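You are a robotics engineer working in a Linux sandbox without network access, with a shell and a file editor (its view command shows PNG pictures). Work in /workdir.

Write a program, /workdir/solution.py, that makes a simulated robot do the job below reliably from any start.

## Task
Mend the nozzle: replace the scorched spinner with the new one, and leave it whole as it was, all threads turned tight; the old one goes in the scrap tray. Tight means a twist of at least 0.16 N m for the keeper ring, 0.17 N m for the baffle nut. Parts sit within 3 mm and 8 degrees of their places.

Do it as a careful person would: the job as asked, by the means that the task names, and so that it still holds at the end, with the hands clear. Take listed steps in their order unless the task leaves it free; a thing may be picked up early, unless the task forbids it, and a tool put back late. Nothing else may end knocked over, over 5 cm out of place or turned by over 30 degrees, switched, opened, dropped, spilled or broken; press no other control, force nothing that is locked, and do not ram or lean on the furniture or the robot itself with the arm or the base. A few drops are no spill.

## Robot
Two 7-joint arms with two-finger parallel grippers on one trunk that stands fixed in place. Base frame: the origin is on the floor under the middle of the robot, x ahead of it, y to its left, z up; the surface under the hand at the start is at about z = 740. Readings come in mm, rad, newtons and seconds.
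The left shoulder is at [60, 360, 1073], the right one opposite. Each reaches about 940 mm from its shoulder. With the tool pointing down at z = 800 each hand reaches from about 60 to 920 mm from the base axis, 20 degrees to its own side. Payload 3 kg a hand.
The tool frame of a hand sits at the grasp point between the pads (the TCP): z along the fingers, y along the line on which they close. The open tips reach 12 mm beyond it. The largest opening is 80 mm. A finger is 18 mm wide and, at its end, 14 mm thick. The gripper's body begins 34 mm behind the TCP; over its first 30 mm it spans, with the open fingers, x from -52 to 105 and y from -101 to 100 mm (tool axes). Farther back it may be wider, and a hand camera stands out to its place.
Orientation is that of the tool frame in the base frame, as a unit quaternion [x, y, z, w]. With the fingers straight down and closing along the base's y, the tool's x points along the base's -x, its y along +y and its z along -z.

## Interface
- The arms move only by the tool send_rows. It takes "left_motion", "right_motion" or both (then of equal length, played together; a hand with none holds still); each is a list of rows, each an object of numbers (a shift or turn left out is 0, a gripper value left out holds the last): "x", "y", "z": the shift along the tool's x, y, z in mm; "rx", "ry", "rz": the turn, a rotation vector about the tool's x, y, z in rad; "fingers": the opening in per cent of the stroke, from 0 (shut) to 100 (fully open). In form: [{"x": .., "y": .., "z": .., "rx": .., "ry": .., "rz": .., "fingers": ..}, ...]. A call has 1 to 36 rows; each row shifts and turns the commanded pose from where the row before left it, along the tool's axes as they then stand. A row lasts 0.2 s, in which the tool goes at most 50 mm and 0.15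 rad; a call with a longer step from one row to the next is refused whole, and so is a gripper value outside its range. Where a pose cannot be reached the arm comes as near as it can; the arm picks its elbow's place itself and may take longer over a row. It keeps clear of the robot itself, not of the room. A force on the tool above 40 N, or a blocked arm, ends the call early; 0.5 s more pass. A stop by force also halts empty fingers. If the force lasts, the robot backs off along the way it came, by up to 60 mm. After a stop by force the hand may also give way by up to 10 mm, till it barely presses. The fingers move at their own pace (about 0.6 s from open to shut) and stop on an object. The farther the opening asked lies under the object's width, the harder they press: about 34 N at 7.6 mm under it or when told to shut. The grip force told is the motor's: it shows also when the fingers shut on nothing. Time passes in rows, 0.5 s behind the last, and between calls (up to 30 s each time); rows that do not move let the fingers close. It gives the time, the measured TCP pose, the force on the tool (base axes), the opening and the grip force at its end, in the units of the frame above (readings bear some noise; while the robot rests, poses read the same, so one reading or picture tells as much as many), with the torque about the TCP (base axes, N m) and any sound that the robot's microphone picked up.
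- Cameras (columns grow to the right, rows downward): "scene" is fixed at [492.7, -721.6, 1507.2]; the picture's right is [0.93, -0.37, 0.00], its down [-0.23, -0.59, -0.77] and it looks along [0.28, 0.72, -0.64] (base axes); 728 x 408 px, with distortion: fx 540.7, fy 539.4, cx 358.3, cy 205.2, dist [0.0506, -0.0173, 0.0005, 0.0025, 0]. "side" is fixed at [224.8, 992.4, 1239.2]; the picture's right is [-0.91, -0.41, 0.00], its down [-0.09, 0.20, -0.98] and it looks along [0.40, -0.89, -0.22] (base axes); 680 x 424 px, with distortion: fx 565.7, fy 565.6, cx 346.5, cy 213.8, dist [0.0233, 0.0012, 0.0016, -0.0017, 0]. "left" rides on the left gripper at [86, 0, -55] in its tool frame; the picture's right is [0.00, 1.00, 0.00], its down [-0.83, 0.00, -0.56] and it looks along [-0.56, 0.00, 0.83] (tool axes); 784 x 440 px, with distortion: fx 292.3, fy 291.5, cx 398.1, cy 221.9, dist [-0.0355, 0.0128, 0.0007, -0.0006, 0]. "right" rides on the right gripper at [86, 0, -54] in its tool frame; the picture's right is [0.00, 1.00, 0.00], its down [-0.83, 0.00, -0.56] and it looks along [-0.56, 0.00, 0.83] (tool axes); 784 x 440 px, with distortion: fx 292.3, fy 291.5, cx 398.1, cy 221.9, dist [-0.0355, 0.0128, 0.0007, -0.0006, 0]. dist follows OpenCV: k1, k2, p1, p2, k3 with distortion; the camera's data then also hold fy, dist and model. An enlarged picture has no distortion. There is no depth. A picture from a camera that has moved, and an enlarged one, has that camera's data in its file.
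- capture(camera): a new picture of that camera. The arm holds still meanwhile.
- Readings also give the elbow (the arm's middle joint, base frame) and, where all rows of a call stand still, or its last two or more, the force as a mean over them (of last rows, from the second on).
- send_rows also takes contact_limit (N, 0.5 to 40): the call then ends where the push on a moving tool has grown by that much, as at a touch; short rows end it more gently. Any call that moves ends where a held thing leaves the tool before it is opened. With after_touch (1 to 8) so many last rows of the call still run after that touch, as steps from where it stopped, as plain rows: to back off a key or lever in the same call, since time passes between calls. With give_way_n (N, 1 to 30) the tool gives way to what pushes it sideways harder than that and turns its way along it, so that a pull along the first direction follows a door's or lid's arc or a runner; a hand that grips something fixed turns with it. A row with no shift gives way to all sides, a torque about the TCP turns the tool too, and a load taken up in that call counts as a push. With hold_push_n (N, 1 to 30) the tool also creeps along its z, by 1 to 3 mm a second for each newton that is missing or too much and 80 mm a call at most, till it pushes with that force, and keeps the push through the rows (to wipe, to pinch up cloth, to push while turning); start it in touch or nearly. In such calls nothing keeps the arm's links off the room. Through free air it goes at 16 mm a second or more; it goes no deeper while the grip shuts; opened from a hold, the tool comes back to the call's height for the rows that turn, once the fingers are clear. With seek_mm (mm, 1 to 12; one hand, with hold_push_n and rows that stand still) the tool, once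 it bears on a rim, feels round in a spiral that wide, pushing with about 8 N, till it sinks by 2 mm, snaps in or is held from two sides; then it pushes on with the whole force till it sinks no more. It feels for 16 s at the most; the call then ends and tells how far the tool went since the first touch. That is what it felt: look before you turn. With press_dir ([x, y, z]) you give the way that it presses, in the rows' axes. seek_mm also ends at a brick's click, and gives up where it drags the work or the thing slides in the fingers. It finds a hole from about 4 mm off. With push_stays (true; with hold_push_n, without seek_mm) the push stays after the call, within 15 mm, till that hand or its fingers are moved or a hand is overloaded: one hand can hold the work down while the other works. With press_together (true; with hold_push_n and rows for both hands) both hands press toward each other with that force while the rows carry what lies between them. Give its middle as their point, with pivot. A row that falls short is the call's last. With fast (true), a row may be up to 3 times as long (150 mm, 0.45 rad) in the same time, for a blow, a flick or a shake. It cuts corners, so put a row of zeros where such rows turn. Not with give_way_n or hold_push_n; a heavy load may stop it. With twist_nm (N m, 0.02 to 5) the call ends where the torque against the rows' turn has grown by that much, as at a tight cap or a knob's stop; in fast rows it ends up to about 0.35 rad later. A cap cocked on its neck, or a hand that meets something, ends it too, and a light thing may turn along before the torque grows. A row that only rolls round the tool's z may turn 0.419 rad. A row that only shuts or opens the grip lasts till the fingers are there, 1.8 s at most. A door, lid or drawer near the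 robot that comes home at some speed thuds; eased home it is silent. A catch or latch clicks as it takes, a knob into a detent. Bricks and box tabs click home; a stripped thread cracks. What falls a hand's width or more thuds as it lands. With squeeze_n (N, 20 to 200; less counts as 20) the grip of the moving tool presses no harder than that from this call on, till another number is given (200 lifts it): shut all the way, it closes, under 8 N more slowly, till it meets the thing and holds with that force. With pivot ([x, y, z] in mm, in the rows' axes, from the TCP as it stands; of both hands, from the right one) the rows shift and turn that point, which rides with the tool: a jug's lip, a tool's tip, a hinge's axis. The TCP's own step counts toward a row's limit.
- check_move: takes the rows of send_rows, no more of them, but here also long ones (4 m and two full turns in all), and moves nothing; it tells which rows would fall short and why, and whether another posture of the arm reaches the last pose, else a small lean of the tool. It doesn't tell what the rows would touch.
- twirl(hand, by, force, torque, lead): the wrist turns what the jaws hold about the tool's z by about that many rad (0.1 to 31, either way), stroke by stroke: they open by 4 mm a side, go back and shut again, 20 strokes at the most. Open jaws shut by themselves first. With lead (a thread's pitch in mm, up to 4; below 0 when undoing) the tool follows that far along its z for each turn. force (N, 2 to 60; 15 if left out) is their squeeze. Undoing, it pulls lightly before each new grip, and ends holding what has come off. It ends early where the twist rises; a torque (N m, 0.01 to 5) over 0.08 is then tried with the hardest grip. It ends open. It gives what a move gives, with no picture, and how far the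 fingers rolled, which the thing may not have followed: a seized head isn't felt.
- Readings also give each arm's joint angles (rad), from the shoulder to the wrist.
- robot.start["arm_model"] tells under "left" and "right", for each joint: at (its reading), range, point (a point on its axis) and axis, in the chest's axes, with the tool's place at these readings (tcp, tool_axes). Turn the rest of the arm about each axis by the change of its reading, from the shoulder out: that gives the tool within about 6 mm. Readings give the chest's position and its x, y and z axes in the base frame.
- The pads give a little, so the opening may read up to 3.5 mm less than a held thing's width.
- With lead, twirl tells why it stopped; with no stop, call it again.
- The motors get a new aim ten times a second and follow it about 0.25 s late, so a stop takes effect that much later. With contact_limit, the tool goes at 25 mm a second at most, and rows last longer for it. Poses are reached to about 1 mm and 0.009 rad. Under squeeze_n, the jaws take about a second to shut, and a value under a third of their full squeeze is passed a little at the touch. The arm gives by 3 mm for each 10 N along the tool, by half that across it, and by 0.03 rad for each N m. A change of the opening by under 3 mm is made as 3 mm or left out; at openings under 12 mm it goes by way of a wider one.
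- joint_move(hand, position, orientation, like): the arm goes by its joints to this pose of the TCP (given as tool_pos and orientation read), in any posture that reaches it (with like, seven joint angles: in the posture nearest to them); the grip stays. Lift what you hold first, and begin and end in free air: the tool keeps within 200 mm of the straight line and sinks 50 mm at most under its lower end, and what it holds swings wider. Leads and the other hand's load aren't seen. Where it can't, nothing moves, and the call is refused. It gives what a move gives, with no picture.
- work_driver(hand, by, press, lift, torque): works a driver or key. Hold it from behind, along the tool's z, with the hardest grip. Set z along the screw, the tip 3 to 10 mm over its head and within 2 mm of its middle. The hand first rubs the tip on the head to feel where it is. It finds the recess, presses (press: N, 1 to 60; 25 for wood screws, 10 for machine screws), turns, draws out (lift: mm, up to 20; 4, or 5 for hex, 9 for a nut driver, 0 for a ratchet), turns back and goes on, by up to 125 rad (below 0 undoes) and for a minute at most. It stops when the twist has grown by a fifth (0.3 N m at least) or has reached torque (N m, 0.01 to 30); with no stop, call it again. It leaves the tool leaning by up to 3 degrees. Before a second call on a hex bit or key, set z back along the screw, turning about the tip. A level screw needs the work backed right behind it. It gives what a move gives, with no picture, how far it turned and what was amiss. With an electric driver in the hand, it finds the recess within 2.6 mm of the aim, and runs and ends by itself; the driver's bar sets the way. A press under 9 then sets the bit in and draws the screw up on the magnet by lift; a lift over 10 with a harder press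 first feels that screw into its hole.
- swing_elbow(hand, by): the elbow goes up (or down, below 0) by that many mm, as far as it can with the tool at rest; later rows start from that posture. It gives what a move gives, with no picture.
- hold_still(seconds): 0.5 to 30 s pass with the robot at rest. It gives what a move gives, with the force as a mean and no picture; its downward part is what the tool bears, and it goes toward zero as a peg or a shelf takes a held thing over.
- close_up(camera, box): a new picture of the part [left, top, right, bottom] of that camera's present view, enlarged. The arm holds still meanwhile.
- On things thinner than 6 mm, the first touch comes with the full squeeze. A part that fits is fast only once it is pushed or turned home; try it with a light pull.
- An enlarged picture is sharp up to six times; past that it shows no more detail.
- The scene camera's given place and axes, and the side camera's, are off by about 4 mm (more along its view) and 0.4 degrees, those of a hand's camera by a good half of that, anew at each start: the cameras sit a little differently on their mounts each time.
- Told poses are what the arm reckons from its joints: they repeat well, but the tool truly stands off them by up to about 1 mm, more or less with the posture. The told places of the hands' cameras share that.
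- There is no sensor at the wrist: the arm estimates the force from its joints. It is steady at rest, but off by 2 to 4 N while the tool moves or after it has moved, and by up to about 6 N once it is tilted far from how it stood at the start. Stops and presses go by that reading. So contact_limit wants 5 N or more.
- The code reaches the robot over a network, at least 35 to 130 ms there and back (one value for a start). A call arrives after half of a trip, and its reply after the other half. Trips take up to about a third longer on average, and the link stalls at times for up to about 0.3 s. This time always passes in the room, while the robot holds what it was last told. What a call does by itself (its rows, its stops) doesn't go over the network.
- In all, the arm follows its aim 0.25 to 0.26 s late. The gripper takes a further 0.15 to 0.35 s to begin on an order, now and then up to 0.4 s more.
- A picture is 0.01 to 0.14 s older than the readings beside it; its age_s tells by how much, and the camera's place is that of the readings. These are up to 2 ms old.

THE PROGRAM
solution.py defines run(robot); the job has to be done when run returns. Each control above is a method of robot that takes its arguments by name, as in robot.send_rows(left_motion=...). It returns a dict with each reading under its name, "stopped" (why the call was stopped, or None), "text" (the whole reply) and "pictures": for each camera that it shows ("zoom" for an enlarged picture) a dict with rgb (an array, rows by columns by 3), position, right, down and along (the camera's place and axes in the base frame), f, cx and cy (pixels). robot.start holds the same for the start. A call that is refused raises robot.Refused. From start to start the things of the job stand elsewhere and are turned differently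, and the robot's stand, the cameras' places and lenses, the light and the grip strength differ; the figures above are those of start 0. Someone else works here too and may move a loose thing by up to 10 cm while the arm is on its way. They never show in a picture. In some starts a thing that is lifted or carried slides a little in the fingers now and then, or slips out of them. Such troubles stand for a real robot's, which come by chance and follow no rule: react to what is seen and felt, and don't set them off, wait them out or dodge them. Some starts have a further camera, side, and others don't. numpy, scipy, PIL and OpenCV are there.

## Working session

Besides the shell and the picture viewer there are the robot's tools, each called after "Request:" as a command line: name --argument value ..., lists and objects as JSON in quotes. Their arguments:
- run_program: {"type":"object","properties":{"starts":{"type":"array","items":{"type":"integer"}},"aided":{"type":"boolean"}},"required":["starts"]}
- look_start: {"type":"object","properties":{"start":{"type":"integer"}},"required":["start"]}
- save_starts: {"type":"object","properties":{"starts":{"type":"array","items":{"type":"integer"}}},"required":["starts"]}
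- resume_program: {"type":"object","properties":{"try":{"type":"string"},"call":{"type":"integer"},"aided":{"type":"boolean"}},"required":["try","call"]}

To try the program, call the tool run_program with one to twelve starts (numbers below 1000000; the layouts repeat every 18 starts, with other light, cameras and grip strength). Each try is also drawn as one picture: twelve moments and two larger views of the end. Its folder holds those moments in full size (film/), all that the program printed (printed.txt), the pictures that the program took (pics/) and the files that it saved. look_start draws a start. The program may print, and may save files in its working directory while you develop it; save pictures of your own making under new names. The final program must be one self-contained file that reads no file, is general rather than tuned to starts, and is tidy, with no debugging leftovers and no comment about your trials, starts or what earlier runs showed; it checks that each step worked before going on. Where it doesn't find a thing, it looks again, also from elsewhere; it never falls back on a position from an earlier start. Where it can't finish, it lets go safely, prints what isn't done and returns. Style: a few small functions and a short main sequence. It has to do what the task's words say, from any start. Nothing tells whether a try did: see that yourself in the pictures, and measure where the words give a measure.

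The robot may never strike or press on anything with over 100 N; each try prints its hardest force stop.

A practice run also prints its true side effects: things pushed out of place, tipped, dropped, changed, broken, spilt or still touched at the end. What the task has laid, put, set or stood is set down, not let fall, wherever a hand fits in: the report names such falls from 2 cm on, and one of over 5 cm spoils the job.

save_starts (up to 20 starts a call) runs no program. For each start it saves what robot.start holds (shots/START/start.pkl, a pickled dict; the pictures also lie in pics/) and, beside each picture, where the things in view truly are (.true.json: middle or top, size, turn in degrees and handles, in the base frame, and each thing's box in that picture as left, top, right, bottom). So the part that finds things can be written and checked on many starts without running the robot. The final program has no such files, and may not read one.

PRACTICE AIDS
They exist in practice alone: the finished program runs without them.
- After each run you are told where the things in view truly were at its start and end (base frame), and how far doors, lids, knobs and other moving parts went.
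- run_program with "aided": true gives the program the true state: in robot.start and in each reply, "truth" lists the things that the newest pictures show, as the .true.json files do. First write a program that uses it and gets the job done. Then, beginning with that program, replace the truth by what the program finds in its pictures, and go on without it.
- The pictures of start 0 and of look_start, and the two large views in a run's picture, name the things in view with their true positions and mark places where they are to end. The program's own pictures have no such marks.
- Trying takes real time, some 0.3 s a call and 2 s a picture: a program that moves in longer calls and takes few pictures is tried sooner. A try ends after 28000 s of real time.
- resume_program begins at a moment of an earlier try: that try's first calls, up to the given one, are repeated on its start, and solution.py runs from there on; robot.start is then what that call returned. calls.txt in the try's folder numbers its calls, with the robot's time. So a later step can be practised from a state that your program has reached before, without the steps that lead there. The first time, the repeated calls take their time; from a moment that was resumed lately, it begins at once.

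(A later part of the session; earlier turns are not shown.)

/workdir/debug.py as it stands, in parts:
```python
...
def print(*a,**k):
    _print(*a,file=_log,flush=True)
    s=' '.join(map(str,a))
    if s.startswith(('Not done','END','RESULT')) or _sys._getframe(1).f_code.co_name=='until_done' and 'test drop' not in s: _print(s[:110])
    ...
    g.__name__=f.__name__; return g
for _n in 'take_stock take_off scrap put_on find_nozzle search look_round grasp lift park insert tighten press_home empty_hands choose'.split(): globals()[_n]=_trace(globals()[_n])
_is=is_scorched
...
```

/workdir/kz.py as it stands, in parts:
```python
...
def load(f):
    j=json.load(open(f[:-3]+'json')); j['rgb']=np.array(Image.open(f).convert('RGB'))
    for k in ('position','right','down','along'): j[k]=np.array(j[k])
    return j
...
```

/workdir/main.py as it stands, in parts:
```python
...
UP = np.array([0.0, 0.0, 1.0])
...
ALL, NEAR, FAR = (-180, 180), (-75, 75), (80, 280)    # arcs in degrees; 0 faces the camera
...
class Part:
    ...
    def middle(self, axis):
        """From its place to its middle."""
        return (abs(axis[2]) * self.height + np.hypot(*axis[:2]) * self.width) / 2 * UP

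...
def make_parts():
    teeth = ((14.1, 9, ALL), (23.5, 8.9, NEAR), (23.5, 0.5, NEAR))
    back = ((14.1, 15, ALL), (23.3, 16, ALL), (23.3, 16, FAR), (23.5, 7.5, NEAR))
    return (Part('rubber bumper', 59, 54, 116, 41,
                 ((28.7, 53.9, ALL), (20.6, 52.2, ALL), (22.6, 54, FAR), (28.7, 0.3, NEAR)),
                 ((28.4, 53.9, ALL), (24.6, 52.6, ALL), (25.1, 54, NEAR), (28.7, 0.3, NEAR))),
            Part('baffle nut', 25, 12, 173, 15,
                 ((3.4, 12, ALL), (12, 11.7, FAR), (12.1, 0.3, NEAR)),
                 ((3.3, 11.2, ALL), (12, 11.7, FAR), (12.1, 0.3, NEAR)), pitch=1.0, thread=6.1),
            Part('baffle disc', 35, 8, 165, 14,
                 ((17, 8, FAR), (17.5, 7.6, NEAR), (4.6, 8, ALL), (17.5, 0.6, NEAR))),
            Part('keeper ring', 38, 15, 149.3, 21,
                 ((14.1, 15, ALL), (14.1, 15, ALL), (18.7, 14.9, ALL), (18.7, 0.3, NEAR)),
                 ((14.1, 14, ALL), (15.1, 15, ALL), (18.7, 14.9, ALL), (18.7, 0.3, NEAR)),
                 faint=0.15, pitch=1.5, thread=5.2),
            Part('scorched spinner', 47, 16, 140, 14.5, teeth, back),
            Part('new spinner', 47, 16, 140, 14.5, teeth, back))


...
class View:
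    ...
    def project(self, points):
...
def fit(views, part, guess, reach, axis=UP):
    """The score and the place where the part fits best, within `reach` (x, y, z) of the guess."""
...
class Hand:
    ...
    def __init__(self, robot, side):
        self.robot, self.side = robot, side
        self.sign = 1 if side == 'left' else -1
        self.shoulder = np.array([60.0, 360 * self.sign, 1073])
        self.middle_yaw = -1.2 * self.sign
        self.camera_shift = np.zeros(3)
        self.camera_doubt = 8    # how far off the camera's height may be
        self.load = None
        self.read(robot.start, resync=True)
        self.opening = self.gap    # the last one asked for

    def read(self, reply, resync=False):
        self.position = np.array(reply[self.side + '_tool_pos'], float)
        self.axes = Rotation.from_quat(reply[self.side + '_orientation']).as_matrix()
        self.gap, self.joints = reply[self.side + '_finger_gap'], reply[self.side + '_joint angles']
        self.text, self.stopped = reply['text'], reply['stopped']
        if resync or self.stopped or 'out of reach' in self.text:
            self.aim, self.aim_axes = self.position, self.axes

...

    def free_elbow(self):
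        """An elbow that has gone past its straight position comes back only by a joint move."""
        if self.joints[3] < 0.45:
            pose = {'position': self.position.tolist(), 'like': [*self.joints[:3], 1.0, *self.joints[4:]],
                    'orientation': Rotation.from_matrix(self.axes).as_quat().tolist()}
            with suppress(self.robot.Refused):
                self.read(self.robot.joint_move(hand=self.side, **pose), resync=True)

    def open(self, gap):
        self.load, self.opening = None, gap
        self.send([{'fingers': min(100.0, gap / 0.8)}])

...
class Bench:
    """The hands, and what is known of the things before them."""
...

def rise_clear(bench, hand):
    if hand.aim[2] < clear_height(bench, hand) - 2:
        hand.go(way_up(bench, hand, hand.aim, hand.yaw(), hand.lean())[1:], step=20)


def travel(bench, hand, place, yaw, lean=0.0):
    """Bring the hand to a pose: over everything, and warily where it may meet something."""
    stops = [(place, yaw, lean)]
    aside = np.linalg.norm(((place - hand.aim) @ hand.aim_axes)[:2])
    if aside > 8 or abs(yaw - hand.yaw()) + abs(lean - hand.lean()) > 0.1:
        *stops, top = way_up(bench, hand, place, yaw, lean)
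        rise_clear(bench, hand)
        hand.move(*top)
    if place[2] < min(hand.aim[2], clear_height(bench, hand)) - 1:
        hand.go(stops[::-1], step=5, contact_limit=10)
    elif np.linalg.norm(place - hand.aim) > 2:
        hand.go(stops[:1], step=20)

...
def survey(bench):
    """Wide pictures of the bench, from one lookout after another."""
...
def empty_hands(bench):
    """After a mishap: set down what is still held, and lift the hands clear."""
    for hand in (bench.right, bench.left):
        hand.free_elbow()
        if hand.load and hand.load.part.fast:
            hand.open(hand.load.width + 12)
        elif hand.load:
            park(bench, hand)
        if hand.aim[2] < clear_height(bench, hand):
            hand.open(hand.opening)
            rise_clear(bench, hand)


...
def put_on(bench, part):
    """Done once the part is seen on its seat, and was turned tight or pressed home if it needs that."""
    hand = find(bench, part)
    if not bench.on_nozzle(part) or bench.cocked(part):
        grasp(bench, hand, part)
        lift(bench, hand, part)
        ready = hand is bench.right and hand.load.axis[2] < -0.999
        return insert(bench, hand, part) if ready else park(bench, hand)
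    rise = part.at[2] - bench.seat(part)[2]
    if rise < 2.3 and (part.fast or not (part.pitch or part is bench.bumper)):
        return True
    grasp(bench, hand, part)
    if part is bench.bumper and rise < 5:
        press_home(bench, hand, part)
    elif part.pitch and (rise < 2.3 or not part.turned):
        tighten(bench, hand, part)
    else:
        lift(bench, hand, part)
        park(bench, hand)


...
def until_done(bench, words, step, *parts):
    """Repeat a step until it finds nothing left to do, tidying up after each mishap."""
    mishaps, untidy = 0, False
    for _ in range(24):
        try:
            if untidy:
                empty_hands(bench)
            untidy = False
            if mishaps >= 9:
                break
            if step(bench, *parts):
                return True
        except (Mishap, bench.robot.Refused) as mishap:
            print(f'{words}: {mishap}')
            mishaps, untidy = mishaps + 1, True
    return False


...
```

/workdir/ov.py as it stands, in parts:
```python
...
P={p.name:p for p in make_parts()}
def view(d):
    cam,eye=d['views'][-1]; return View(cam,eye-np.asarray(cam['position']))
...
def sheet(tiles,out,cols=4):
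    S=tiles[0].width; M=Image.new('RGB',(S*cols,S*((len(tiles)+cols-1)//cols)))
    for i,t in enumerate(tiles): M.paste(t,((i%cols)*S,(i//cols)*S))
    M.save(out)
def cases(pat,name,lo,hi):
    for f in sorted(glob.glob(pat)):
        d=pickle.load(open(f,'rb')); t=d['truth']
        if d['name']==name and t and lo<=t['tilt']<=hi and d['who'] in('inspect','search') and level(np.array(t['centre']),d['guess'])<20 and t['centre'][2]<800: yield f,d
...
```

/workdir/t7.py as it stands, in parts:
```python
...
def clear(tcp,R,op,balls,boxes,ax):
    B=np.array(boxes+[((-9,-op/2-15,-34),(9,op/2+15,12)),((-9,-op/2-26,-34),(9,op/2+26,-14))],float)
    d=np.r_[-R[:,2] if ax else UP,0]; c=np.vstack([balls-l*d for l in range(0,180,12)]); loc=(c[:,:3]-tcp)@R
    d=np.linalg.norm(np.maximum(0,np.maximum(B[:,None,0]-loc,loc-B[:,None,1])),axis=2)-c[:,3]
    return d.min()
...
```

```bash
cd /workdir && n=$(grep -n "put on rubber bumper: the arm" runs/057_start515/log.txt | head -1 | cut -d: -f1); sed -n "$((n-22)),$((n+30))p" runs/057_start515/log.txt | cut -c1-250; echo ......; n=$(grep -n "flip: the arm" runs/057_start515/log.txt | head -1 | cut -d: -f1); sed -n "$((n-22)),$((n+24))p" runs/057_start515/log.txt | cut -c1-250
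```

```text
    #768 2009s send_ right=8 [760.1, -89.7, 980.3] yaw -0.00 lean 0.00 F [-0.5, 1.2, 0.9] gap 37.8 
  FIT85 inspect baffle nut [760.9  -90.45 913.15] score 0.72 d_guess [ 0.7  -0.25 -7.45] err [ 0.9  -0.45  0.15] tilt 0 yaw 140.0
put_on rubber bumper #770
 choose rubber bumper #770
  plan (array([ 629.42, -209.84,  795.2 ]), np.float64(0.2999999999999987), 0.0)
 choose rubber bumper #771
  plan (array([ 629.42, -209.84,  795.2 ]), np.float64(0.2999999999999987), 0.0)
    #773 2012s send_ right=5 [629.0, -209.0, 953.0] yaw 0.30 lean -0.00 F [-0.1, 0.9, 0.9] gap 37.8 
    #774 2017s send_ right=22 conta=10 [629.1, -209.9, 849.5] yaw 0.30 lean 0.00 F [-0.4, -0.9, 1.1] gap 37.8 
  FIT86 inspect rubber bumper [ 636.81 -233.72  740.2 ] score 0.96 d_guess [0. 0. 0.] err [0.81 0.28 0.2 ] tilt 0 yaw -11.0
      alt [-0. -0. -1.] [ 636.41 -233.72  740.2 ] score 0.53 err [0.41 0.28 0.2 ]
 grasp rubber bumper #776
 choose rubber bumper #776
  plan (array([ 629.42, -209.84,  795.2 ]), np.float64(0.2999999999999987), 0.0)
    #778 2019s send_ right=1 [629.1, -210.1, 849.5] yaw 0.30 lean 0.00 F [-0.3, -0.8, 1.2] gap 23.8 
    #779 2022s send_ right=14 conta=8 [629.0, -209.9, 794.8] yaw 0.30 lean 0.00 F [-0.2, 0.7, 1.1] gap 23.8 
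    #780 2024s send_ right=1 squee=200 [629.0, -209.8, 795.0] yaw 0.30 lean 0.00 F [-0.3, 1.1, 1.2] gap 9.1 
 lift rubber bumper #780
    #781 2025s send_ right=3 [628.8, -210.3, 814.9] yaw 0.30 lean 0.00 F [1.2, -0.1, -1.8] gap 9.1 
 insert rubber bumper #781
    #782 2028s send_ right=11 [628.2, -210.5, 997.0] yaw 0.30 lean 0.00 F [0.0, 0.5, -0.7] gap 9.1 
    #783 2030s send_ right=5 [751.2, -72.8, 999.8] yaw 0.02 lean -0.00 F [-0.3, -1.5, -0.2] gap 9.1 >> right hand out of reach, approached as far as the arm can: row 5 (row 5: joint 1 at its end (1 is at the shoulder); short by 13.0 mm and 0.017 rad)
put on rubber bumper: the arm does not reach there
 empty_hands #783
 park #783
 choose rubber bumper #783
  plan (array([ 628.01, -209.47,  795.  ]), np.float64(0.2999999999999987), 0.0)
    #785 2032s send_ right=5 [627.4, -209.7, 997.2] yaw 0.30 lean 0.00 F [0.9, 0.3, -0.7] gap 9.1 
    #786 2040s send_ right=36 conta=10 [628.0, -209.7, 820.6] yaw 0.30 lean 0.00 F [-0.2, -0.1, 0.2] gap 9.1 
    #787 2041s send_ right=2 conta=10 [627.3, -209.1, 812.1] yaw 0.30 lean 0.00 F [-0.5, -0.1, -0.3] gap 9.1 
    #788 2044s send_ right=21 conta=6 [628.3, -209.4, 795.2] yaw 0.30 lean 0.00 F [-0.1, 0.1, -0.2] gap 9.1 >> stopped in row 11 (right hand): touch
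    #789 2044s send_ right=1 [628.3, -209.4, 795.2] yaw 0.30 lean 0.00 F [-0.3, -0.2, -0.1] gap 21.1 
    #790 2046s send_ right=4 [627.5, -209.5, 825.6] yaw 0.30 lean 0.00 F [0.4, -1.2, -0.7] gap 21.1 
    #791 2047s send_ right=1 [627.5, -209.6, 825.4] yaw 0.30 lean 0.00 F [0.4, -1.3, -0.7] gap 21.1 
    #792 2049s send_ right=8 [627.8, -210.8, 951.5] yaw 0.30 lean 0.00 F [0.0, -0.6, -0.2] gap 21.1 
put_on rubber bumper #792
 choose rubber bumper #792
  plan (array([ 628.91, -210.05,  795.2 ]), np.float64(0.2999999999999987), 0.0)
 choose rubber bumper #793
  plan (array([ 628.91, -210.05,  795.2 ]), np.float64(0.2999999999999987), 0.0)
    #795 2055s send_ right=21 conta=10 [629.7, -209.4, 851.1] yaw 0.30 lean 0.00 F [-0.3, -0.8, 1.0] gap 21.1 
  FIT87 inspect rubber bumper [ 636.04 -234.68  740.2 ] score 0.99 d_guess [-0.25 -0.75  0.  ] err [1.04 0.32 0.2 ] tilt 0 yaw -12.0
      alt [-0. -0. -1.] [ 635.54 -234.78  740.2 ] score 0.53 err [0.54 0.22 0.2 ]
 grasp rubber bumper #797
 choose rubber bumper #797
  plan (array([ 628.66, -210.8 ,  795.2 ]), np.float64(0.2999999999999987), 0.0)
    #799 2057s send_ right=1 [629.7, -209.6, 851.3] yaw 0.30 lean -0.00 F [-0.2, -1.1, 0.8] gap 24.1 
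    #800 2060s send_ right=14 conta=8 [629.0, -210.6, 794.7] yaw 0.30 lean -0.00 F [1.0, -0.5, 0.4] gap 24.1 
    #801 2061s send_ right=1 squee=200 [628.9, -210.5, 794.6] yaw 0.30 lean -0.00 F [0.8, -0.5, 0.1] gap 9.1 
 lift rubber bumper #801
    #802 2062s send_ right=2 [629.0, -210.8, 814.7] yaw 0.30 lean -0.00 F [0.1, 0.0, -0.3] gap 9.1 
 insert rubber bumper #802
    #803 2065s send_ right=11 [629.0, -210.3, 997.9] yaw 0.30 lean 0.00 F [0.1, 0.0, -1.2] gap 9.1 
......
      check: right hand would fall short: row 2, 3 (row 2: joint 1, 2 at its end (1 is at the shoulder); short by 34.0 mm and 0.0 rad; another 
      check: right hand would fall short: row 2, 3 (row 2: joint 1, 2 at its end (1 is at the shoulder); short by 34.0 mm and 0.0 rad; another 
      check: right hand would fall short: row 2, 3 (row 2: joint 1, 2 at its end (1 is at the shoulder); short by 34.0 mm and 0.0 rad; another 
      check: right hand would fall short: row 2, 3, 5, 6 (row 2: joint 1, 2 at its end (1 is at the shoulder); short by 34.0 mm and 0.0 rad; an
      check: right hand would fall short: row 2, 3 (row 2: joint 1, 2 at its end (1 is at the shoulder); short by 34.0 mm and 0.0 rad; another 
    #404 812s send_ right=10 [497.3, -91.0, 824.7] yaw 1.80 lean 0.95 F [-0.2, -1.1, -2.6] gap 58.7 >> right hand out of reach, approached as far as the arm can: row 4 (row 4: joint 1, 2 at its end (1 is at the shoulder); short by 10.0 mm and 0.0 rad
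 choose new spinner #404
  plan (array([ 515.07, -164.73,  770.9 ]), np.float64(1.7999999999999978), -0.45)
 choose new spinner #405
  plan (array([ 515.07, -164.73,  770.9 ]), np.float64(1.7999999999999978), -0.45)
    #408 815s send_ right=8 [497.6, -90.9, 952.2] yaw 1.80 lean 0.95 F [1.8, -1.9, -3.5] gap 58.7 
    #409 817s send_ right=7 [514.8, -161.1, 953.0] yaw 1.80 lean 0.00 F [-0.8, -0.3, -2.6] gap 58.7 
  FIT43 inspect new spinner [ 512.28 -163.09  740.2 ] score 0.19 d_guess [-2.   -1.75  0.  ] err [  0.28  -6.09 -15.8 ] tilt 90 yaw -167.0
      alt [ 0.28 -0.96  0.  ] [ 510.88 -163.79  740.2 ] score 0.42 err [-1.12 -6.79 -0.3 ]
      alt [ 0.18 -0.98  0.  ] [ 512.48 -163.59  740.2 ] score 0.42 err [ 0.48 -6.59 -0.3 ]
      alt [ 0.23 -0.97  0.  ] [ 511.63 -164.24  740.2 ] score 0.41 err [-0.37 -7.24 -0.3 ]
 search new spinner #411
    #412 822s send_ right=15 [560.8, -129.7, 1080.3] yaw -0.00 lean 0.15 F [0.2, -1.7, -1.7] gap 58.7 
    #413 823s send_ right=1 [560.6, -129.8, 1080.2] yaw -0.00 lean 0.15 F [0.0, -1.7, -1.9] gap 79.8 
  FIT44 search new spinner [ 513.8  -154.55  740.2 ] score 0.22 d_guess [-0.2   5.45  0.  ] err [  1.8    2.45 -15.8 ] tilt 90 yaw -167.0
  COLOUR new spinner [0.4  0.21 0.03] brown 0.16
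    #416 826s send_ right=6 [522.7, 70.0, 1080.9] yaw 0.00 lean 0.15 F [-0.1, -0.6, 0.1] gap 79.8 >> right hand out of reach, approached as far as the arm can: row 6 (row 6: joint 1 at its end (1 is at the shoulder); short by 20.0 mm and 0.0 rad)
flip: the arm does not reach there
 empty_hands #416
 choose new spinner #416
  plan (array([ 515.07, -164.73,  770.9 ]), np.float64(1.7999999999999978), -0.45)
 choose new spinner #417
  plan (array([ 515.07, -164.73,  770.9 ]), np.float64(1.7999999999999978), -0.45)
    #420 830s send_ right=15 [515.0, -161.0, 951.6] yaw 1.81 lean -0.00 F [0.4, 0.0, 0.0] gap 79.8 
  FIT45 inspect new spinner [ 513.68 -163.34  740.2 ] score 0.16 d_guess [-0.6 -2.   0. ] err [  1.68  -6.34 -15.8 ] tilt 90 yaw -167.0
 search new spinner #422
    #423 834s send_ right=15 [560.5, -130.6, 1079.8] yaw -0.00 lean 0.15 F [-0.5, 1.7, -0.1] gap 79.8 
  FIT46 search new spinner [ 514.1  -154.25  740.2 ] score 0.22 d_guess [-1.9   3.75  0.  ] err [  2.1    2.75 -15.8 ] tilt 90 yaw -167.0
  COLOUR new spinner [0.43 0.24 0.04] brown 0.15
    #426 837s send_ right=6 [525.0, 70.0, 1079.4] yaw -0.00 lean 0.15 F [-0.4, -1.9, -0.3] gap 79.8 >> right hand out of reach, approached as far as the arm can: row 6 (row 6: joint 1 at its end (1 is at the shoulder); short by 21.0 mm and 0.0 rad)
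flip: the arm does not reach there
 empty_hands #426
 choose new spinner #426
  plan (array([ 515.07, -164.73,  770.9 ]), np.float64(1.7999999999999978), -0.45)
 choose new spinner #427
  plan (array([ 515.07, -164.73,  770.9 ]), np.float64(1.7999999999999978), -0.45)
    #430 841s send_ right=15 [513.6, -162.5, 952.3] yaw 1.80 lean 0.00 F [0.9, 0.5, -0.8] gap 79.8 
  FIT47 inspect new spinner [ 511.83 -163.49  740.2 ] score 0.17 d_guess [-2.45 -2.15  0.  ] err [ -0.17  -6.49 -15.8 ] tilt 90 yaw -167.0
      alt [ 0.23 -0.97  0.  ] [ 512.28 -163.74  740.2 ] score 0.41 err [ 0.28 -6.74 -0.3 ]
 search new spinner #432
    #433 846s send_ right=15 [559.6, -130.0, 1079.8] yaw -0.00 lean 0.15 F [0.1, 0.4, -0.7] gap 79.8 
  FIT48 search new spinner [ 514.3  -154.65  740.2 ] score 0.22 d_guess [0.3  5.35 0.  ] err [  2.3    2.35 -15.8 ] tilt 90 yaw -167.0
```

```bash
cd /workdir && n=$(grep -n "RESULT flipped baffle nut" runs/057_start519/log.txt | head -1 | cut -d: -f1); sed -n "$((n-6)),$((n+125))p" runs/057_start519/log.txt | grep -v "send_ right=[0-9]* \[" | cut -c1-230
```

```text
  plan (array([ 591.31, -223.77,  757.22]), np.float64(0.1499999999999988), -0.45)
 choose baffle nut #414
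  plan (array([ 591.31, -223.77,  757.22]), np.float64(0.1499999999999988), -0.45)
  FIT42 inspect baffle nut [ 594.5 -223.7  740.5] score 0.75 d_guess [-0.25 -0.45  0.  ] err [1.5 1.3 0.5] tilt 180 yaw 79.0
      alt [-0. -0. -1.] [ 594.75 -223.7   740.5 ] score 0.78 err [1.75 1.3  0.5 ]
RESULT flipped baffle nut belief -1.0 tilt 180
put_on baffle nut #420
 search baffle nut #420
  FIT43 search baffle nut [ 594.55 -223.15  740.5 ] score 0.81 d_guess [0.55 0.85 0.  ] err [1.55 1.85 0.5 ] tilt 180 yaw 79.0
      alt [-0. -0. -1.] [ 594.6  -223.25  740.5 ] score 0.82 err [1.6  1.75 0.5 ]
  FIT44 search baffle nut [ 594.55 -223.15  740.5 ] score 0.79 d_guess [ 0.55 -1.15  0.  ] err [1.55 1.85 0.5 ] tilt 180 yaw 79.0
      alt [-0. -0. -1.] [ 594.6  -223.15  740.5 ] score 0.81 err [1.6  1.85 0.5 ]
  FIT45 search baffle nut [ 932.45 -628.45  740.5 ] score 0.27 d_guess [ 4.45 -8.45  0.  ] err [ 339.45 -403.45    0.5 ] tilt 180 yaw 79.0
      alt [-0.26 -0.97  0.  ] [ 920.05 -618.5   740.5 ] score 0.42 err [ 327.05 -393.5     7.  ]
      alt [ 0.87 -0.5   0.  ] [ 918.25 -616.25  740.5 ] score 0.40 err [ 325.25 -391.25    7.  ]
      alt [-0.16 -0.99  0.  ] [ 917.05 -615.3   740.5 ] score 0.44 err [ 324.05 -390.3     7.  ]
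      alt [-0.1  -0.99  0.  ] [ 917.25 -615.4   740.5 ] score 0.43 err [ 324.25 -390.4     7.  ]
      alt [0.26 0.97 0.  ] [ 917.35 -617.    740.5 ] score 0.41 err [ 324.35 -392.      7.  ]
      alt [0.45 0.89 0.  ] [ 920.65 -620.6   740.5 ] score 0.44 err [ 327.65 -395.6     7.  ]
      alt [-0.87  0.5   0.  ] [ 919.   -616.75  740.5 ] score 0.42 err [ 326.   -391.75    7.  ]
      alt [0.36 0.93 0.  ] [ 920.   -619.75  740.5 ] score 0.43 err [ 327.   -394.75    7.  ]
      alt [0.41 0.91 0.  ] [ 919.85 -619.8   740.5 ] score 0.44 err [ 326.85 -394.8     7.  ]
  FIT46 search baffle nut [ 937.   -519.85  740.5 ] score 0.28 d_guess [-13.     0.15   0.  ] err [ 344.   -294.85    0.5 ] tilt 180 yaw 79.0
 choose baffle nut #426
  plan (array([ 591.5 , -223.61,  756.86]), np.float64(0.1499999999999988), -0.35)
 choose baffle nut #427
  plan (array([ 591.5 , -223.61,  756.86]), np.float64(0.1499999999999988), -0.35)
    #430 1106s send_ right=30 conta=10 [571.9, -226.5, 808.1] yaw 0.15 lean -0.34 F [-0.9, 0.8, 0.9] gap 80.1 
  FIT47 inspect baffle nut [ 593.   -224.75  740.5 ] score 0.72 d_guess [-1.55 -1.6   0.  ] err [0.   0.25 0.5 ] tilt 180 yaw 79.0
      alt [-0. -0. -1.] [ 594.15 -224.55  740.5 ] score 0.90 err [1.15 0.45 0.5 ]
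 grasp baffle nut #432
 choose baffle nut #432
  plan (array([ 590.71, -225.07,  757.22]), np.float64(0.1499999999999988), -0.45)
    #437 1118s send_ right=30 conta=10 [567.7, -228.8, 806.9] yaw 0.15 lean -0.45 F [-0.5, -0.1, 0.6] gap 40.0 
    #438 1122s send_ right=14 conta=8 [591.2, -224.9, 757.6] yaw 0.15 lean -0.45 F [-0.4, 1.0, 0.7] gap 40.0 
    #439 1123s send_ right=1 squee=200 [591.4, -225.0, 757.6] yaw 0.15 lean -0.44 F [-1.8, 0.1, -0.4] gap 23.5 
 lift baffle nut #439
 park #440
 choose baffle nut #440
  plan (array([ 624.64, -384.97,  761.44]), np.float64(-1.5000000000000002), 0.7)
    #444 1140s send_ right=36 conta=10 [627.2, -411.4, 791.8] yaw -1.50 lean 0.70 F [-0.1, 0.3, 2.4] gap 23.5 
    #445 1142s send_ right=5 conta=10 [626.0, -394.7, 772.9] yaw -1.50 lean 0.70 F [-0.9, 0.3, 0.6] gap 23.5 
    #446 1144s send_ right=20 conta=6 [625.2, -392.0, 760.5] yaw -1.50 lean 0.70 F [-1.4, -0.3, 1.5] gap 23.5 >> stopped in row 9 (right hand): touch
put_on baffle nut #448
 choose baffle nut #448
  plan (array([ 624.26, -379.21,  760.02]), np.float64(1.649999999999998), 0.5)
 choose baffle nut #449
  plan (array([ 624.26, -379.21,  760.02]), np.float64(1.649999999999998), 0.5)
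  FIT48 inspect baffle nut [ 625.41 -374.43  740.5 ] score 0.78 d_guess [0.85 8.6  0.  ] err [ 0.41 -0.43  0.5 ] tilt 180 yaw -21.0
      alt [-0. -0. -1.] [ 625.56 -374.28  740.5 ] score 0.71 err [ 0.56 -0.28  0.5 ]
 grasp baffle nut #455
 choose baffle nut #455
  plan (array([ 625.41, -374.43,  755.5 ]), np.float64(-0.6000000000000008), 0.0)
    #459 1170s send_ right=30 conta=10 [625.2, -374.9, 810.4] yaw -0.60 lean 0.01 F [-0.8, 2.8, -0.8] gap 39.5 
    #460 1173s send_ right=14 conta=8 [625.9, -375.0, 755.0] yaw -0.60 lean 0.00 F [1.2, 0.2, 0.4] gap 39.5 
    #461 1174s send_ right=1 squee=200 [625.8, -374.9, 755.1] yaw -0.59 lean -0.01 F [0.9, 0.2, 0.3] gap 23.5 
 lift baffle nut #461
 insert baffle nut #462
    #465 1182s send_ right=2 conta=10 [661.1, -189.3, 960.1] yaw -0.00 lean 0.00 F [0.7, 0.4, -0.2] gap 23.5 
  FIT49 slide baffle nut [ 661.37 -189.55  944.5 ] score 0.59 d_guess [ 0.85 -0.25 -1.  ] err [ 0.37  0.45 -0.5 ] tilt 179 yaw 14.0
    #469 1186s send_ right=9 conta=6 [660.1, -189.3, 931.8] yaw -0.00 lean 0.00 F [-0.8, -0.5, -0.6] gap 23.5 
put_on baffle nut #470
  FIT50 inspect baffle nut [ 660.6  -188.65  913.3 ] score 0.68 d_guess [ 0.3   0.85 -7.6 ] err [0.6  0.35 0.3 ] tilt 180 yaw 14.0
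 grasp baffle nut #473
    #476 1194s send_ right=14 conta=8 [660.3, -189.2, 928.9] yaw -0.00 lean 0.00 F [-0.2, 1.5, 0.5] gap 39.5 
    #477 1195s send_ right=1 squee=200 [660.4, -189.2, 928.9] yaw -0.00 lean 0.00 F [-0.1, 1.5, 0.4] gap 23.5 
 tighten baffle nut #477
    #478 1212s twirl force=30 by=4.0 lead=1.0 torqu=0.35 [660.6, -189.5, 928.9] yaw -0.84 lean 0.00 F [0.1, 1.2, -1.1] gap 36.7 >> fingers rolled: 3.997 / strokes: 2
    #479 1213s send_ right=1 conta=10 [660.7, -189.7, 927.9] yaw -0.84 lean 0.00 F [-0.6, 0.4, -0.1] gap 36.7 
    #480 1240s twirl force=30 by=4.0 lead=1.0 torqu=0.35 [660.2, -189.6, 928.1] yaw 1.44 lean 0.01 F [0.5, 1.0, -0.4] gap 37.8 >> fingers rolled: 3.997 / strokes: 3
    #481 1241s send_ right=1 conta=10 [660.2, -189.9, 928.1] yaw 1.44 lean 0.00 F [0.6, 1.2, -0.5] gap 37.8 
    #482 1260s twirl force=30 by=4.0 lead=1.0 torqu=0.35 [659.9, -189.4, 927.8] yaw 0.61 lean 0.01 F [-0.8, 0.6, 0.2] gap 37.8 >> fingers rolled: 3.997 / strokes: 3
    #483 1261s send_ right=1 conta=10 [660.5, -189.2, 928.4] yaw 0.61 lean 0.01 F [-0.4, 0.6, -0.7] gap 37.8 
    #484 1280s twirl force=30 by=4.0 lead=1.0 torqu=0.28 [660.1, -189.4, 928.6] yaw -0.23 lean 0.00 F [-0.7, 1.0, -0.2] gap 37.8 >> fingers rolled: 3.997 / strokes: 3
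    #485 1280s send_ right=1 conta=10 [659.5, -188.9, 928.8] yaw -0.23 lean -0.00 F [0.1, 0.6, -0.2] gap 37.8 
    #486 1299s twirl force=30 by=4.0 lead=1.0 torqu=0.28 [660.5, -190.5, 928.7] yaw -1.08 lean 0.00 F [0.4, 0.4, 0.3] gap 37.8 >> fingers rolled: 3.997 / strokes: 2
    #487 1300s send_ right=1 conta=10 [660.0, -189.0, 927.7] yaw -1.08 lean -0.01 F [-1.1, 0.9, 0.7] gap 37.8 
    #488 1326s twirl force=30 by=4.0 lead=1.0 torqu=0.22 [660.4, -189.4, 927.8] yaw 1.22 lean 0.00 F [-0.7, 0.9, 0.2] gap 37.8 >> fingers rolled: 3.997 / strokes: 3
    #489 1327s send_ right=1 conta=10 [660.4, -189.4, 927.8] yaw 1.22 lean 0.00 F [-1.1, 1.1, 0.4] gap 37.8 
    #490 1346s twirl force=30 by=4.0 lead=1.0 torqu=0.22 [659.9, -189.1, 927.7] yaw 0.38 lean -0.00 F [-0.6, 0.5, -0.8] gap 37.8 >> fingers rolled: 3.997 / strokes: 3
    #491 1347s send_ right=1 conta=10 [660.8, -189.5, 928.8] yaw 0.38 lean -0.00 F [0.4, 0.7, -1.0] gap 37.8 
put on baffle nut: it does not turn tight
 empty_hands #491
put_on baffle nut #493
  FIT51 inspect baffle nut [ 659.95 -189.5   912.95] score 0.66 d_guess [-0.35  0.   -7.95] err [ 0.95  0.5  -0.05] tilt 180 yaw -145.0
 grasp baffle nut #496
    #499 1355s send_ right=14 conta=8 [660.3, -189.4, 928.4] yaw 0.01 lean -0.00 F [-0.9, 1.0, 0.0] gap 40.6 
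    #500 1356s send_ right=1 squee=200 [660.3, -189.3, 928.2] yaw -0.00 lean 0.00 F [-1.3, 0.9, 0.0] gap 24.1 
 tighten baffle nut #500
    #501 1375s twirl force=30 by=4.0 lead=1.0 torqu=0.35 [660.1, -189.8, 928.4] yaw -0.84 lean 0.00 F [-0.3, 0.9, 0.2] gap 38.1 >> fingers rolled: 3.997 / strokes: 3
    #502 1376s send_ right=1 conta=10 [660.1, -189.7, 928.3] yaw -0.84 lean 0.00 F [0.0, 0.8, 0.3] gap 38.1 
    #503 1403s twirl force=30 by=4.0 lead=1.0 torqu=0.35 [659.9, -189.9, 928.4] yaw 1.45 lean 0.01 F [-0.1, 0.4, -0.4] gap 38.1 >> fingers rolled: 3.997 / strokes: 3
    #504 1404s send_ right=1 conta=10 [660.0, -189.2, 928.6] yaw 1.45 lean 0.01 F [-1.5, 0.7, 0.8] gap 38.1 
    #505 1423s twirl force=30 by=4.0 lead=1.0 torqu=0.35 [660.1, -190.1, 928.5] yaw 0.61 lean 0.00 F [0.1, 1.3, -0.9] gap 38.1 >> fingers rolled: 3.997 / strokes: 3
    #506 1423s send_ right=1 conta=10 [660.5, -189.3, 928.5] yaw 0.61 lean -0.00 F [0.6, 1.1, -1.1] gap 38.1 
    #507 1442s twirl force=30 by=4.0 lead=1.0 torqu=0.28 [659.5, -189.2, 928.0] yaw -0.23 lean -0.01 F [1.0, 0.3, 0.9] gap 38.1 >> fingers rolled: 3.997 / strokes: 3
    #508 1443s send_ right=1 conta=10 [660.8, -189.8, 929.3] yaw -0.23 lean -0.01 F [0.2, 1.3, -0.1] gap 38.1 
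    #509 1462s twirl force=30 by=4.0 lead=1.0 torqu=0.28 [659.3, -189.5, 928.7] yaw -1.07 lean 0.00 F [-1.4, 0.9, 0.7] gap 38.1 >> fingers rolled: 3.997 / strokes: 3
    #510 1463s send_ right=1 conta=10 [660.5, -189.6, 928.6] yaw -1.07 lean -0.00 F [0.4, 0.7, 0.7] gap 38.1 
    #511 1490s twirl force=30 by=4.0 lead=1.0 torqu=0.22 [660.6, -189.6, 928.5] yaw 1.21 lean 0.01 F [0.6, 0.7, -0.3] gap 38.1 >> fingers rolled: 3.997 / strokes: 3
    #512 1491s send_ right=1 conta=10 [659.8, -189.1, 928.4] yaw 1.21 lean 0.00 F [-0.7, 0.7, -1.1] gap 38.1 
    #513 1510s twirl force=30 by=4.0 lead=1.0 torqu=0.22 [659.9, -189.7, 928.5] yaw 0.37 lean 0.00 F [0.1, 0.5, -1.1] gap 38.1 >> fingers rolled: 3.997 / strokes: 3
    #514 1510s send_ right=1 conta=10 [659.9, -189.8, 928.6] yaw 0.37 lean 0.00 F [-0.6, 0.5, -0.7] gap 38.1 
put on baffle nut: it does not turn tight
```

```bash
cd /workdir && cat > ov3.py <<'EOF'
from ov import *
import ov
part=P['baffle nut']; rows=[]
def plain(v,pl,label,S=250):
    c=v.project(pl+part.middle(UP)); R=int((part.width*.72)*v.camera['f']/np.linalg.norm(pl-v.eye)); c=c.astype(int)
    im=Image.fromarray(v.camera['rgb']).crop((c[0]-R,c[1]-R,c[0]+R,c[1]+R)).resize((S,S),Image.LANCZOS)
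    a=np.asarray(im).astype(np.float32)/255; im=Image.fromarray(np.uint8(255*a**0.6)); d=ImageDraw.Draw(im)
    d.text((3,3),label,fill=(255,255,0)); return im
out=[]
for lo,hi in((0,5),(170,180)):
    T=[]
    for pat in('runs/053_*/fit*.pkl','runs/057_*/fit*.pkl'):
      for f,d in cases(pat,'baffle nut',lo,hi):
        if d['who']!='inspect': continue
        v=view(d); su,pu=fit([v],part,d['guess'],(14,14,0)); sf,pf=fit([v],part,d['guess'],(14,14,0),-UP)
        if max(su,sf)<0.55: continue
        dist=np.linalg.norm(v.eye-pu)
        T.append((su-sf,plain(v,pu,'%s %d %.2f d%.0f'%(f[5:8]+f[14:17]+f[21:24],lo,su-sf,dist)),dist))
    T.sort(key=lambda t:t[0],reverse=lo>0)
    print(lo,len(T),[(round(float(t[0]),2),int(t[2])) for t in T])
    out+=[t[1] for t in T[:9]+T[-3:]]
sheet(out,'ov.png',6)
EOF
python ov3.py; tail -3 runs/052_start422/printed.txt; python - <<'EOF'
import pickle
s=pickle.load(open('/workdir/shots/0/start.pkl','rb')) if __import__('os').path.exists('/workdir/shots/0/start.pkl') else None
if s:
    m=s['arm_model']['right']
    print(m if not isinstance(m,dict) else {k:v for k,v in m.items()})
EOF
```

```text
0 76 [(-0.02, 151), (-0.01, 149), (-0.0, 151), (0.01, 146), (0.01, 150), (0.01, 148), (0.01, 147), (0.01, 155), (0.01, 157), (0.01, 153), (0.01, 144), (0.01, 149), (0.01, 151), (0.01, 287), (0.01, 151), (0.01, 159), (0.01, 153), (0.01, 151), (0.02, 150), (0.02, 283), (0.02, 152), (0.02, 150), (0.02, 154), (0.02, 152), (0.02, 149), (0.02, 149), (0.02, 278), (0.02, 155), (0.02, 149), (0.02, 153), (0.02, 147), (0.02, 156), (0.02, 154), (0.02, 154), (0.02, 150), (0.02, 153), (0.02, 149), (0.02, 152), (0.03, 148), (0.03, 148), (0.03, 282), (0.03, 151), (0.03, 158), (0.03, 148), (0.03, 146), (0.03, 148), (0.03, 153), (0.03, 156), (0.03, 152), (0.04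, 148), (0.04, 158), (0.04, 150), (0.04, 157), (0.04, 149), (0.04, 156), (0.04, 146), (0.04, 151), (0.04, 150), (0.05, 147), (0.05, 151), (0.05, 279), (0.05, 155), (0.05, 148), (0.06, 148), (0.06, 147), (0.06, 278), (0.06, 148), (0.06, 284), (0.07, 279), (0.08, 277), (0.09, 280), (0.1, 275), (0.11, 275), (0.11, 151), (0.12, 280), (0.12, 148)]
170 28 [(0.07, 278), (0.02, 283), (0.02, 276), (0.01, 275), (-0.0, 279), (-0.01, 279), (-0.02, 287), (-0.02, 275), (-0.03, 279), (-0.03, 276), (-0.03, 276), (-0.04, 278), (-0.05, 283), (-0.06, 283), (-0.09, 155), (-0.09, 150), (-0.09, 149), (-0.09, 150), (-0.1, 150), (-0.11, 149), (-0.11, 148), (-0.12, 160), (-0.12, 152), (-0.13, 147), (-0.13, 151), (-0.14, 155), (-0.15, 150), (-0.19, 146)]
Not done: put on the baffle disc
Not done: put on the baffle nut
Not done: put on the rubber bumper
{'at': [0.03508, -0.36163, 0.07627, 2.1314, 0.02723, 1.37096, 0.10088], 'range': [[-2.86234, 2.86234], [-1.72788, 1.72788], [-2.86234, 2.86234], [0.10472, 3.03687], [-2.86234, 2.86234], [-0.57596, 3.12414], [-3.64774, 2.07694]], 'point': [[60.0, -360.0, 0.0], [60.0, -360.0, 0.0], [-51.7, -363.9, 295.6], [24.9, -354.9, 324.7], [415.4, -313.1, 329.3], [415.4, -313.1, 329.3], [503.0, -304.2, 222.3]], 'axis': [[0.0, 0.0, 1.0], [-0.0352, 0.9994, 0.0], [-0.3536, -0.0124, 0.9353], [-0.1063, 0.994, -0.027], [0.9751, 0.0989, -0.1985], [-0.1009, 0.9949, -0.0002], [0.0, -0.0002, -1.0]], 'slides': [False, False, False, False, False, False, False], 'tcp': [503.0, -304.2, 122.3], 'tool_axes': [[-1.0, -0.0002, 0.0], [-0.0002, 1.0, -0.0002], [0.0, -0.0002, -1.0]]}
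```

View /workdir/ov.png

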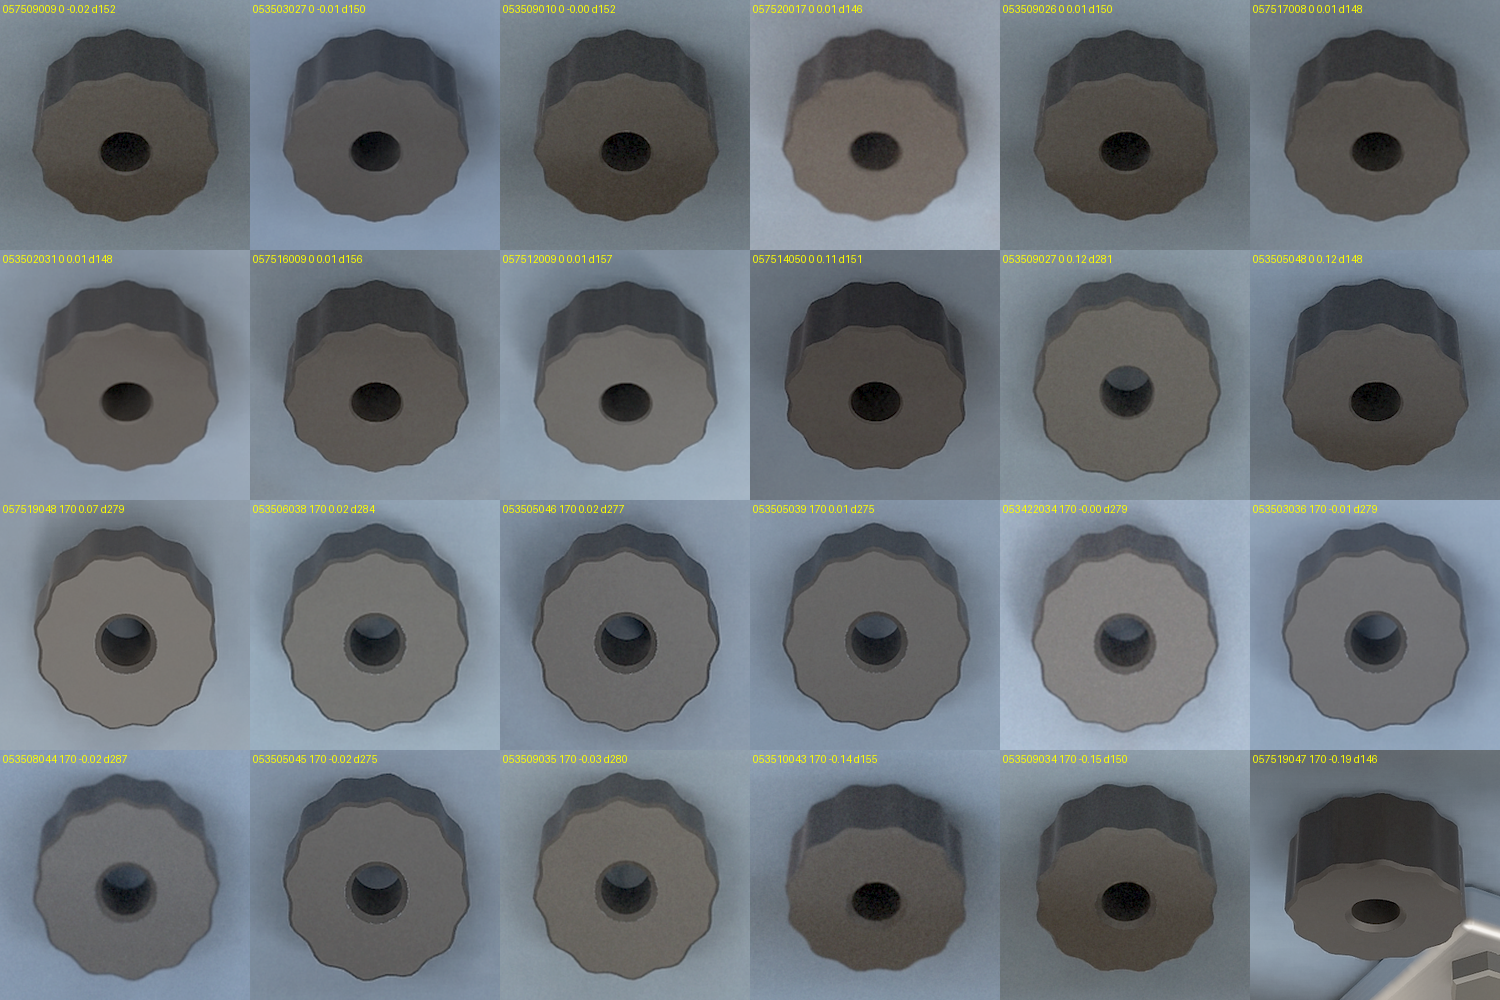

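```bash
cd /workdir && cat > mg3.py <<'EOF'
from ov import *
part=P['baffle nut']; D=[]
for lo,hi in((0,5),(170,180)):
    for pat in('runs/053_*/fit*.pkl','runs/057_*/fit*.pkl'):
      for f,d in cases(pat,'baffle nut',lo,hi):
        v=view(d); su,pu=fit([v],part,d['guess'],(14,14,0)); sf,pf=fit([v],part,d['guess'],(14,14,0),-UP)
        if max(su,sf)<0.55: continue
        dist=np.linalg.norm(v.eye-pu); D.append((lo>0, 0 if dist<220 else 1 if dist<330 else 2, v, pu))
rest=((12, 11.7, FAR), (12.1, 0.3, NEAR))
for name,top,under in [('now',((3.4,12,ALL),),((3.3,11.2,ALL),)),
    ('+4.1',((3.4,12,ALL),),((3.3,11.2,ALL),(4.1,12,ALL))),
    ('+4.0',((3.4,12,ALL),),((3.3,11.2,ALL),(4.0,12,ALL))),
    ('+4.2',((3.4,12,ALL),),((3.3,11.2,ALL),(4.2,12,ALL))),
    ('2x+4.1',((3.4,12,ALL),)*2,((3.3,11.2,ALL),(4.1,12,ALL))),
    ('2x+4.1far',((3.4,12,ALL),),((3.3,11.2,ALL),(4.1,12,FAR))),
    ('2x+4.1near',((3.4,12,ALL),),((3.3,11.2,ALL),(4.1,12,NEAR))),
    ]:
    p=replace(part,top=top+rest,under=under+rest); R={}
    for fl,k,v,pu in D:
        su=fit([v],p,pu,(2,2,0))[0]; sf=fit([v],p,pu,(2,2,0),-UP)[0]
        R.setdefault((k,fl),[]).append((su-sf,sf if fl else su))
    print('%-10s'%name,' | '.join('d%d up %.2f..%.2f (n%d) fl %.2f..%.2f (n%d, min score %.2f)'%(k,min(R[k,False])[0],max(R[k,False])[0],len(R[k,False]),min(R[k,True])[0],max(R[k,True])[0],len(R[k,True]),min(s for _,s in R[k,True])) for k in range(3)))
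EOF
python mg3.py; cat > h13.py <<'EOF'


def run(robot):
    bench = Bench(robot); hand = bench.right
    print('RESULT', hand.joints, robot.start['right_elbow'])
    rep = robot.swing_elbow(hand='right', by=300); hand.read(rep, resync=True)
    print('RESULT', hand.joints, rep['right_elbow'], hand.position)
EOF
cat main.py h13.py debug.py > solution.py
```

```text
now        d0 up -0.02..0.12 (n63) fl -0.19..-0.09 (n14, min score 0.89) | d1 up 0.01..0.11 (n13) fl -0.06..0.07 (n14, min score 0.71) | d2 up -0.00..0.11 (n30) fl -0.10..0.04 (n30, min score 0.67)
+4.1       d0 up 0.19..0.32 (n63) fl -0.15..0.05 (n14, min score 0.72) | d1 up 0.22..0.33 (n13) fl -0.15..-0.05 (n14, min score 0.79) | d2 up 0.16..0.24 (n30) fl -0.15..0.02 (n30, min score 0.82)
+4.0       d0 up 0.16..0.28 (n63) fl -0.08..0.07 (n14, min score 0.73) | d1 up 0.15..0.28 (n13) fl -0.12..0.04 (n14, min score 0.73) | d2 up 0.11..0.18 (n30) fl -0.10..0.03 (n30, min score 0.77)
+4.2       d0 up 0.22..0.36 (n63) fl -0.18..0.10 (n14, min score 0.70) | d1 up 0.25..0.36 (n13) fl -0.15..-0.07 (n14, min score 0.79) | d2 up 0.20..0.29 (n30) fl -0.16..0.03 (n30, min score 0.81)
2x+4.1     d0 up 0.26..0.39 (n63) fl -0.04..0.12 (n14, min score 0.72) | d1 up 0.27..0.38 (n13) fl -0.11..-0.02 (n14, min score 0.79) | d2 up 0.18..0.28 (n30) fl -0.15..0.08 (n30, min score 0.82)
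2x+4.1far  d0 up 0.18..0.30 (n63) fl -0.14..0.02 (n14, min score 0.76) | d1 up 0.15..0.26 (n13) fl -0.11..-0.01 (n14, min score 0.76) | d2 up 0.10..0.21 (n30) fl -0.09..0.04 (n30, min score 0.77)
2x+4.1near d0 up 0.05..0.16 (n63) fl -0.19..-0.02 (n14, min score 0.82) | d1 up 0.09..0.21 (n13) fl -0.11..0.00 (n14, min score 0.78) | d2 up 0.04..0.16 (n30) fl -0.11..-0.03 (n30, min score 0.75)
```

Request:
resume_program --try "057_start515" --call 416 --aided true

```text
start 515: the program ran to its end; ended at 827 s after 1 calls; force stops 0; side effects: none; picture: runs/058_start515/film.png
truly, at the start (base frame, mm): spinner middle [774.0, -219.0, 748.0], turned -48.0 degrees; baffle disc middle [760.0, -90.0, 909.0], turned -20.0 degrees; baffle nut middle [760.0, -90.0, 919.0], turned -20.0 degrees; rubber bumper middle [760.0, -90.0, 883.0], turned -20.0 degrees; scrap top [752.0, 150.0, 744.0], turned -57.0 degrees
truly, at the end (base frame, mm): spinner middle [512.0, -157.0, 764.0], turned -167.0 degrees; baffle disc middle [570.0, -91.0, 744.0], turned 6.0 degrees; keeper ring middle [744.0, -322.0, 748.0], turned 160.0 degrees; baffle nut middle [604.0, 18.0, 746.0], turned -161.0 degrees; rubber bumper middle [636.0, -234.0, 767.0], turned -11.0 degrees; scorched spinner middle [758.0, 150.0, 752.0], turned 57.0 degrees; scrap top [752.0, 150.0, 744.0], turned -57.0 degrees; scrap tray middle [752.0, 150.0, 755.0], turned -57.0 degrees
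RESULT [2.859, -1.042, -1.552, 1.531, -0.899, 1.653, 1.271] [344.1, -357.2, 1233.8]
RESULT [2.857, -0.949, -1.628, 1.541, -0.806, 1.592, 1.227] [331.9, -354.1, 1253.1] [ 523.    69.5 1080.6]
END sim 826 s, real 0 s, cpu 1
```

```bash
cd /workdir && python - <<'EOF'
s=open('main.py').read()
def rep(a,b):
    global s
    assert s.count(a)==1,(s.count(a),a)
    s=s.replace(a,b)
rep("""                 ((3.3, 11.2, ALL), (12, 11.7, FAR), (12.1, 0.3, NEAR)), pitch=1.0, thread=6.1),
""","""                 ((3.3, 11.2, ALL), (4.1, 12, ALL), (12, 11.7, FAR), (12.1, 0.3, NEAR)),
                 faint=0.12, pitch=1.0, thread=6.1),
""")
rep("""    elif part.pitch and (rise < 2.3 or not part.turned):""","""    elif part.pitch and not part.turned:""")
a=s.index("    def free_elbow(self):"); b=s.index("    def open(self, gap):")
s=s[:a]+'''    def repose(self, like):
        """Keep the tool's pose, but take the posture nearest to these joint angles if the arm can."""
        pose = {'position': self.position.tolist(),
                'orientation': Rotation.from_matrix(self.axes).as_quat().tolist()}
        with suppress(self.robot.Refused):
            self.read(self.robot.joint_move(hand=self.side, like=list(like), **pose), resync=True)

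'''+s[b:]
rep("""        hand.free_elbow()
""","")
rep("""        self.opening = self.gap    # the last one asked for
""","""        self.opening = self.gap    # the last one asked for
        self.first_joints = self.joints
""")
rep('''    """After a mishap: set down what is still held, and lift the hands clear."""''','''    """Set down what is still held, and lift the hands clear."""''')
rep("""            rise_clear(bench, hand)


# ---------------------------------------------------------------- the job
""",'''            rise_clear(bench, hand)


def recover(bench):
    """After a mishap: empty the hands, and unwind the arms well away from everything."""
    for hand in (bench.right, bench.left):
        if hand.joints[3] < 0.45:    # an elbow that has gone past straight does not come back by rows
            hand.repose([*hand.joints[:3], 1.0, *hand.joints[4:]])
    empty_hands(bench)
    for hand in (bench.right, bench.left):
        with suppress(Mishap):
            rest(bench, hand)
            hand.repose(hand.first_joints)


# ---------------------------------------------------------------- the job
''')
rep("""            if untidy:
                empty_hands(bench)
""","""            if untidy:
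                recover(bench)
""")
open('main.py','w').write(s)
EOF
cat > h13.py <<'EOF'


def run(robot):
    bench = Bench(robot); hand = bench.right
    hand.first_joints = [0.035, -0.361, 0.077, 2.131, 0.028, 1.37, 0.101]; bench.left.first_joints = [0.237, 0.168, 0.101, 1.499, -0.017, 1.475, 0.339]
    print('RESULT', hand.joints, robot.start['right_elbow'])
    recover(bench)
    print('RESULT', hand.joints, hand.position, bench.left.joints, bench.left.position)
    print('RESULT', len(list(survey(bench))), hand.joints)
EOF
sed -i "s/press_home empty_hands choose/press_home empty_hands recover choose/" debug.py
cat main.py h13.py debug.py > solution.py
```

```text
(no output)
```

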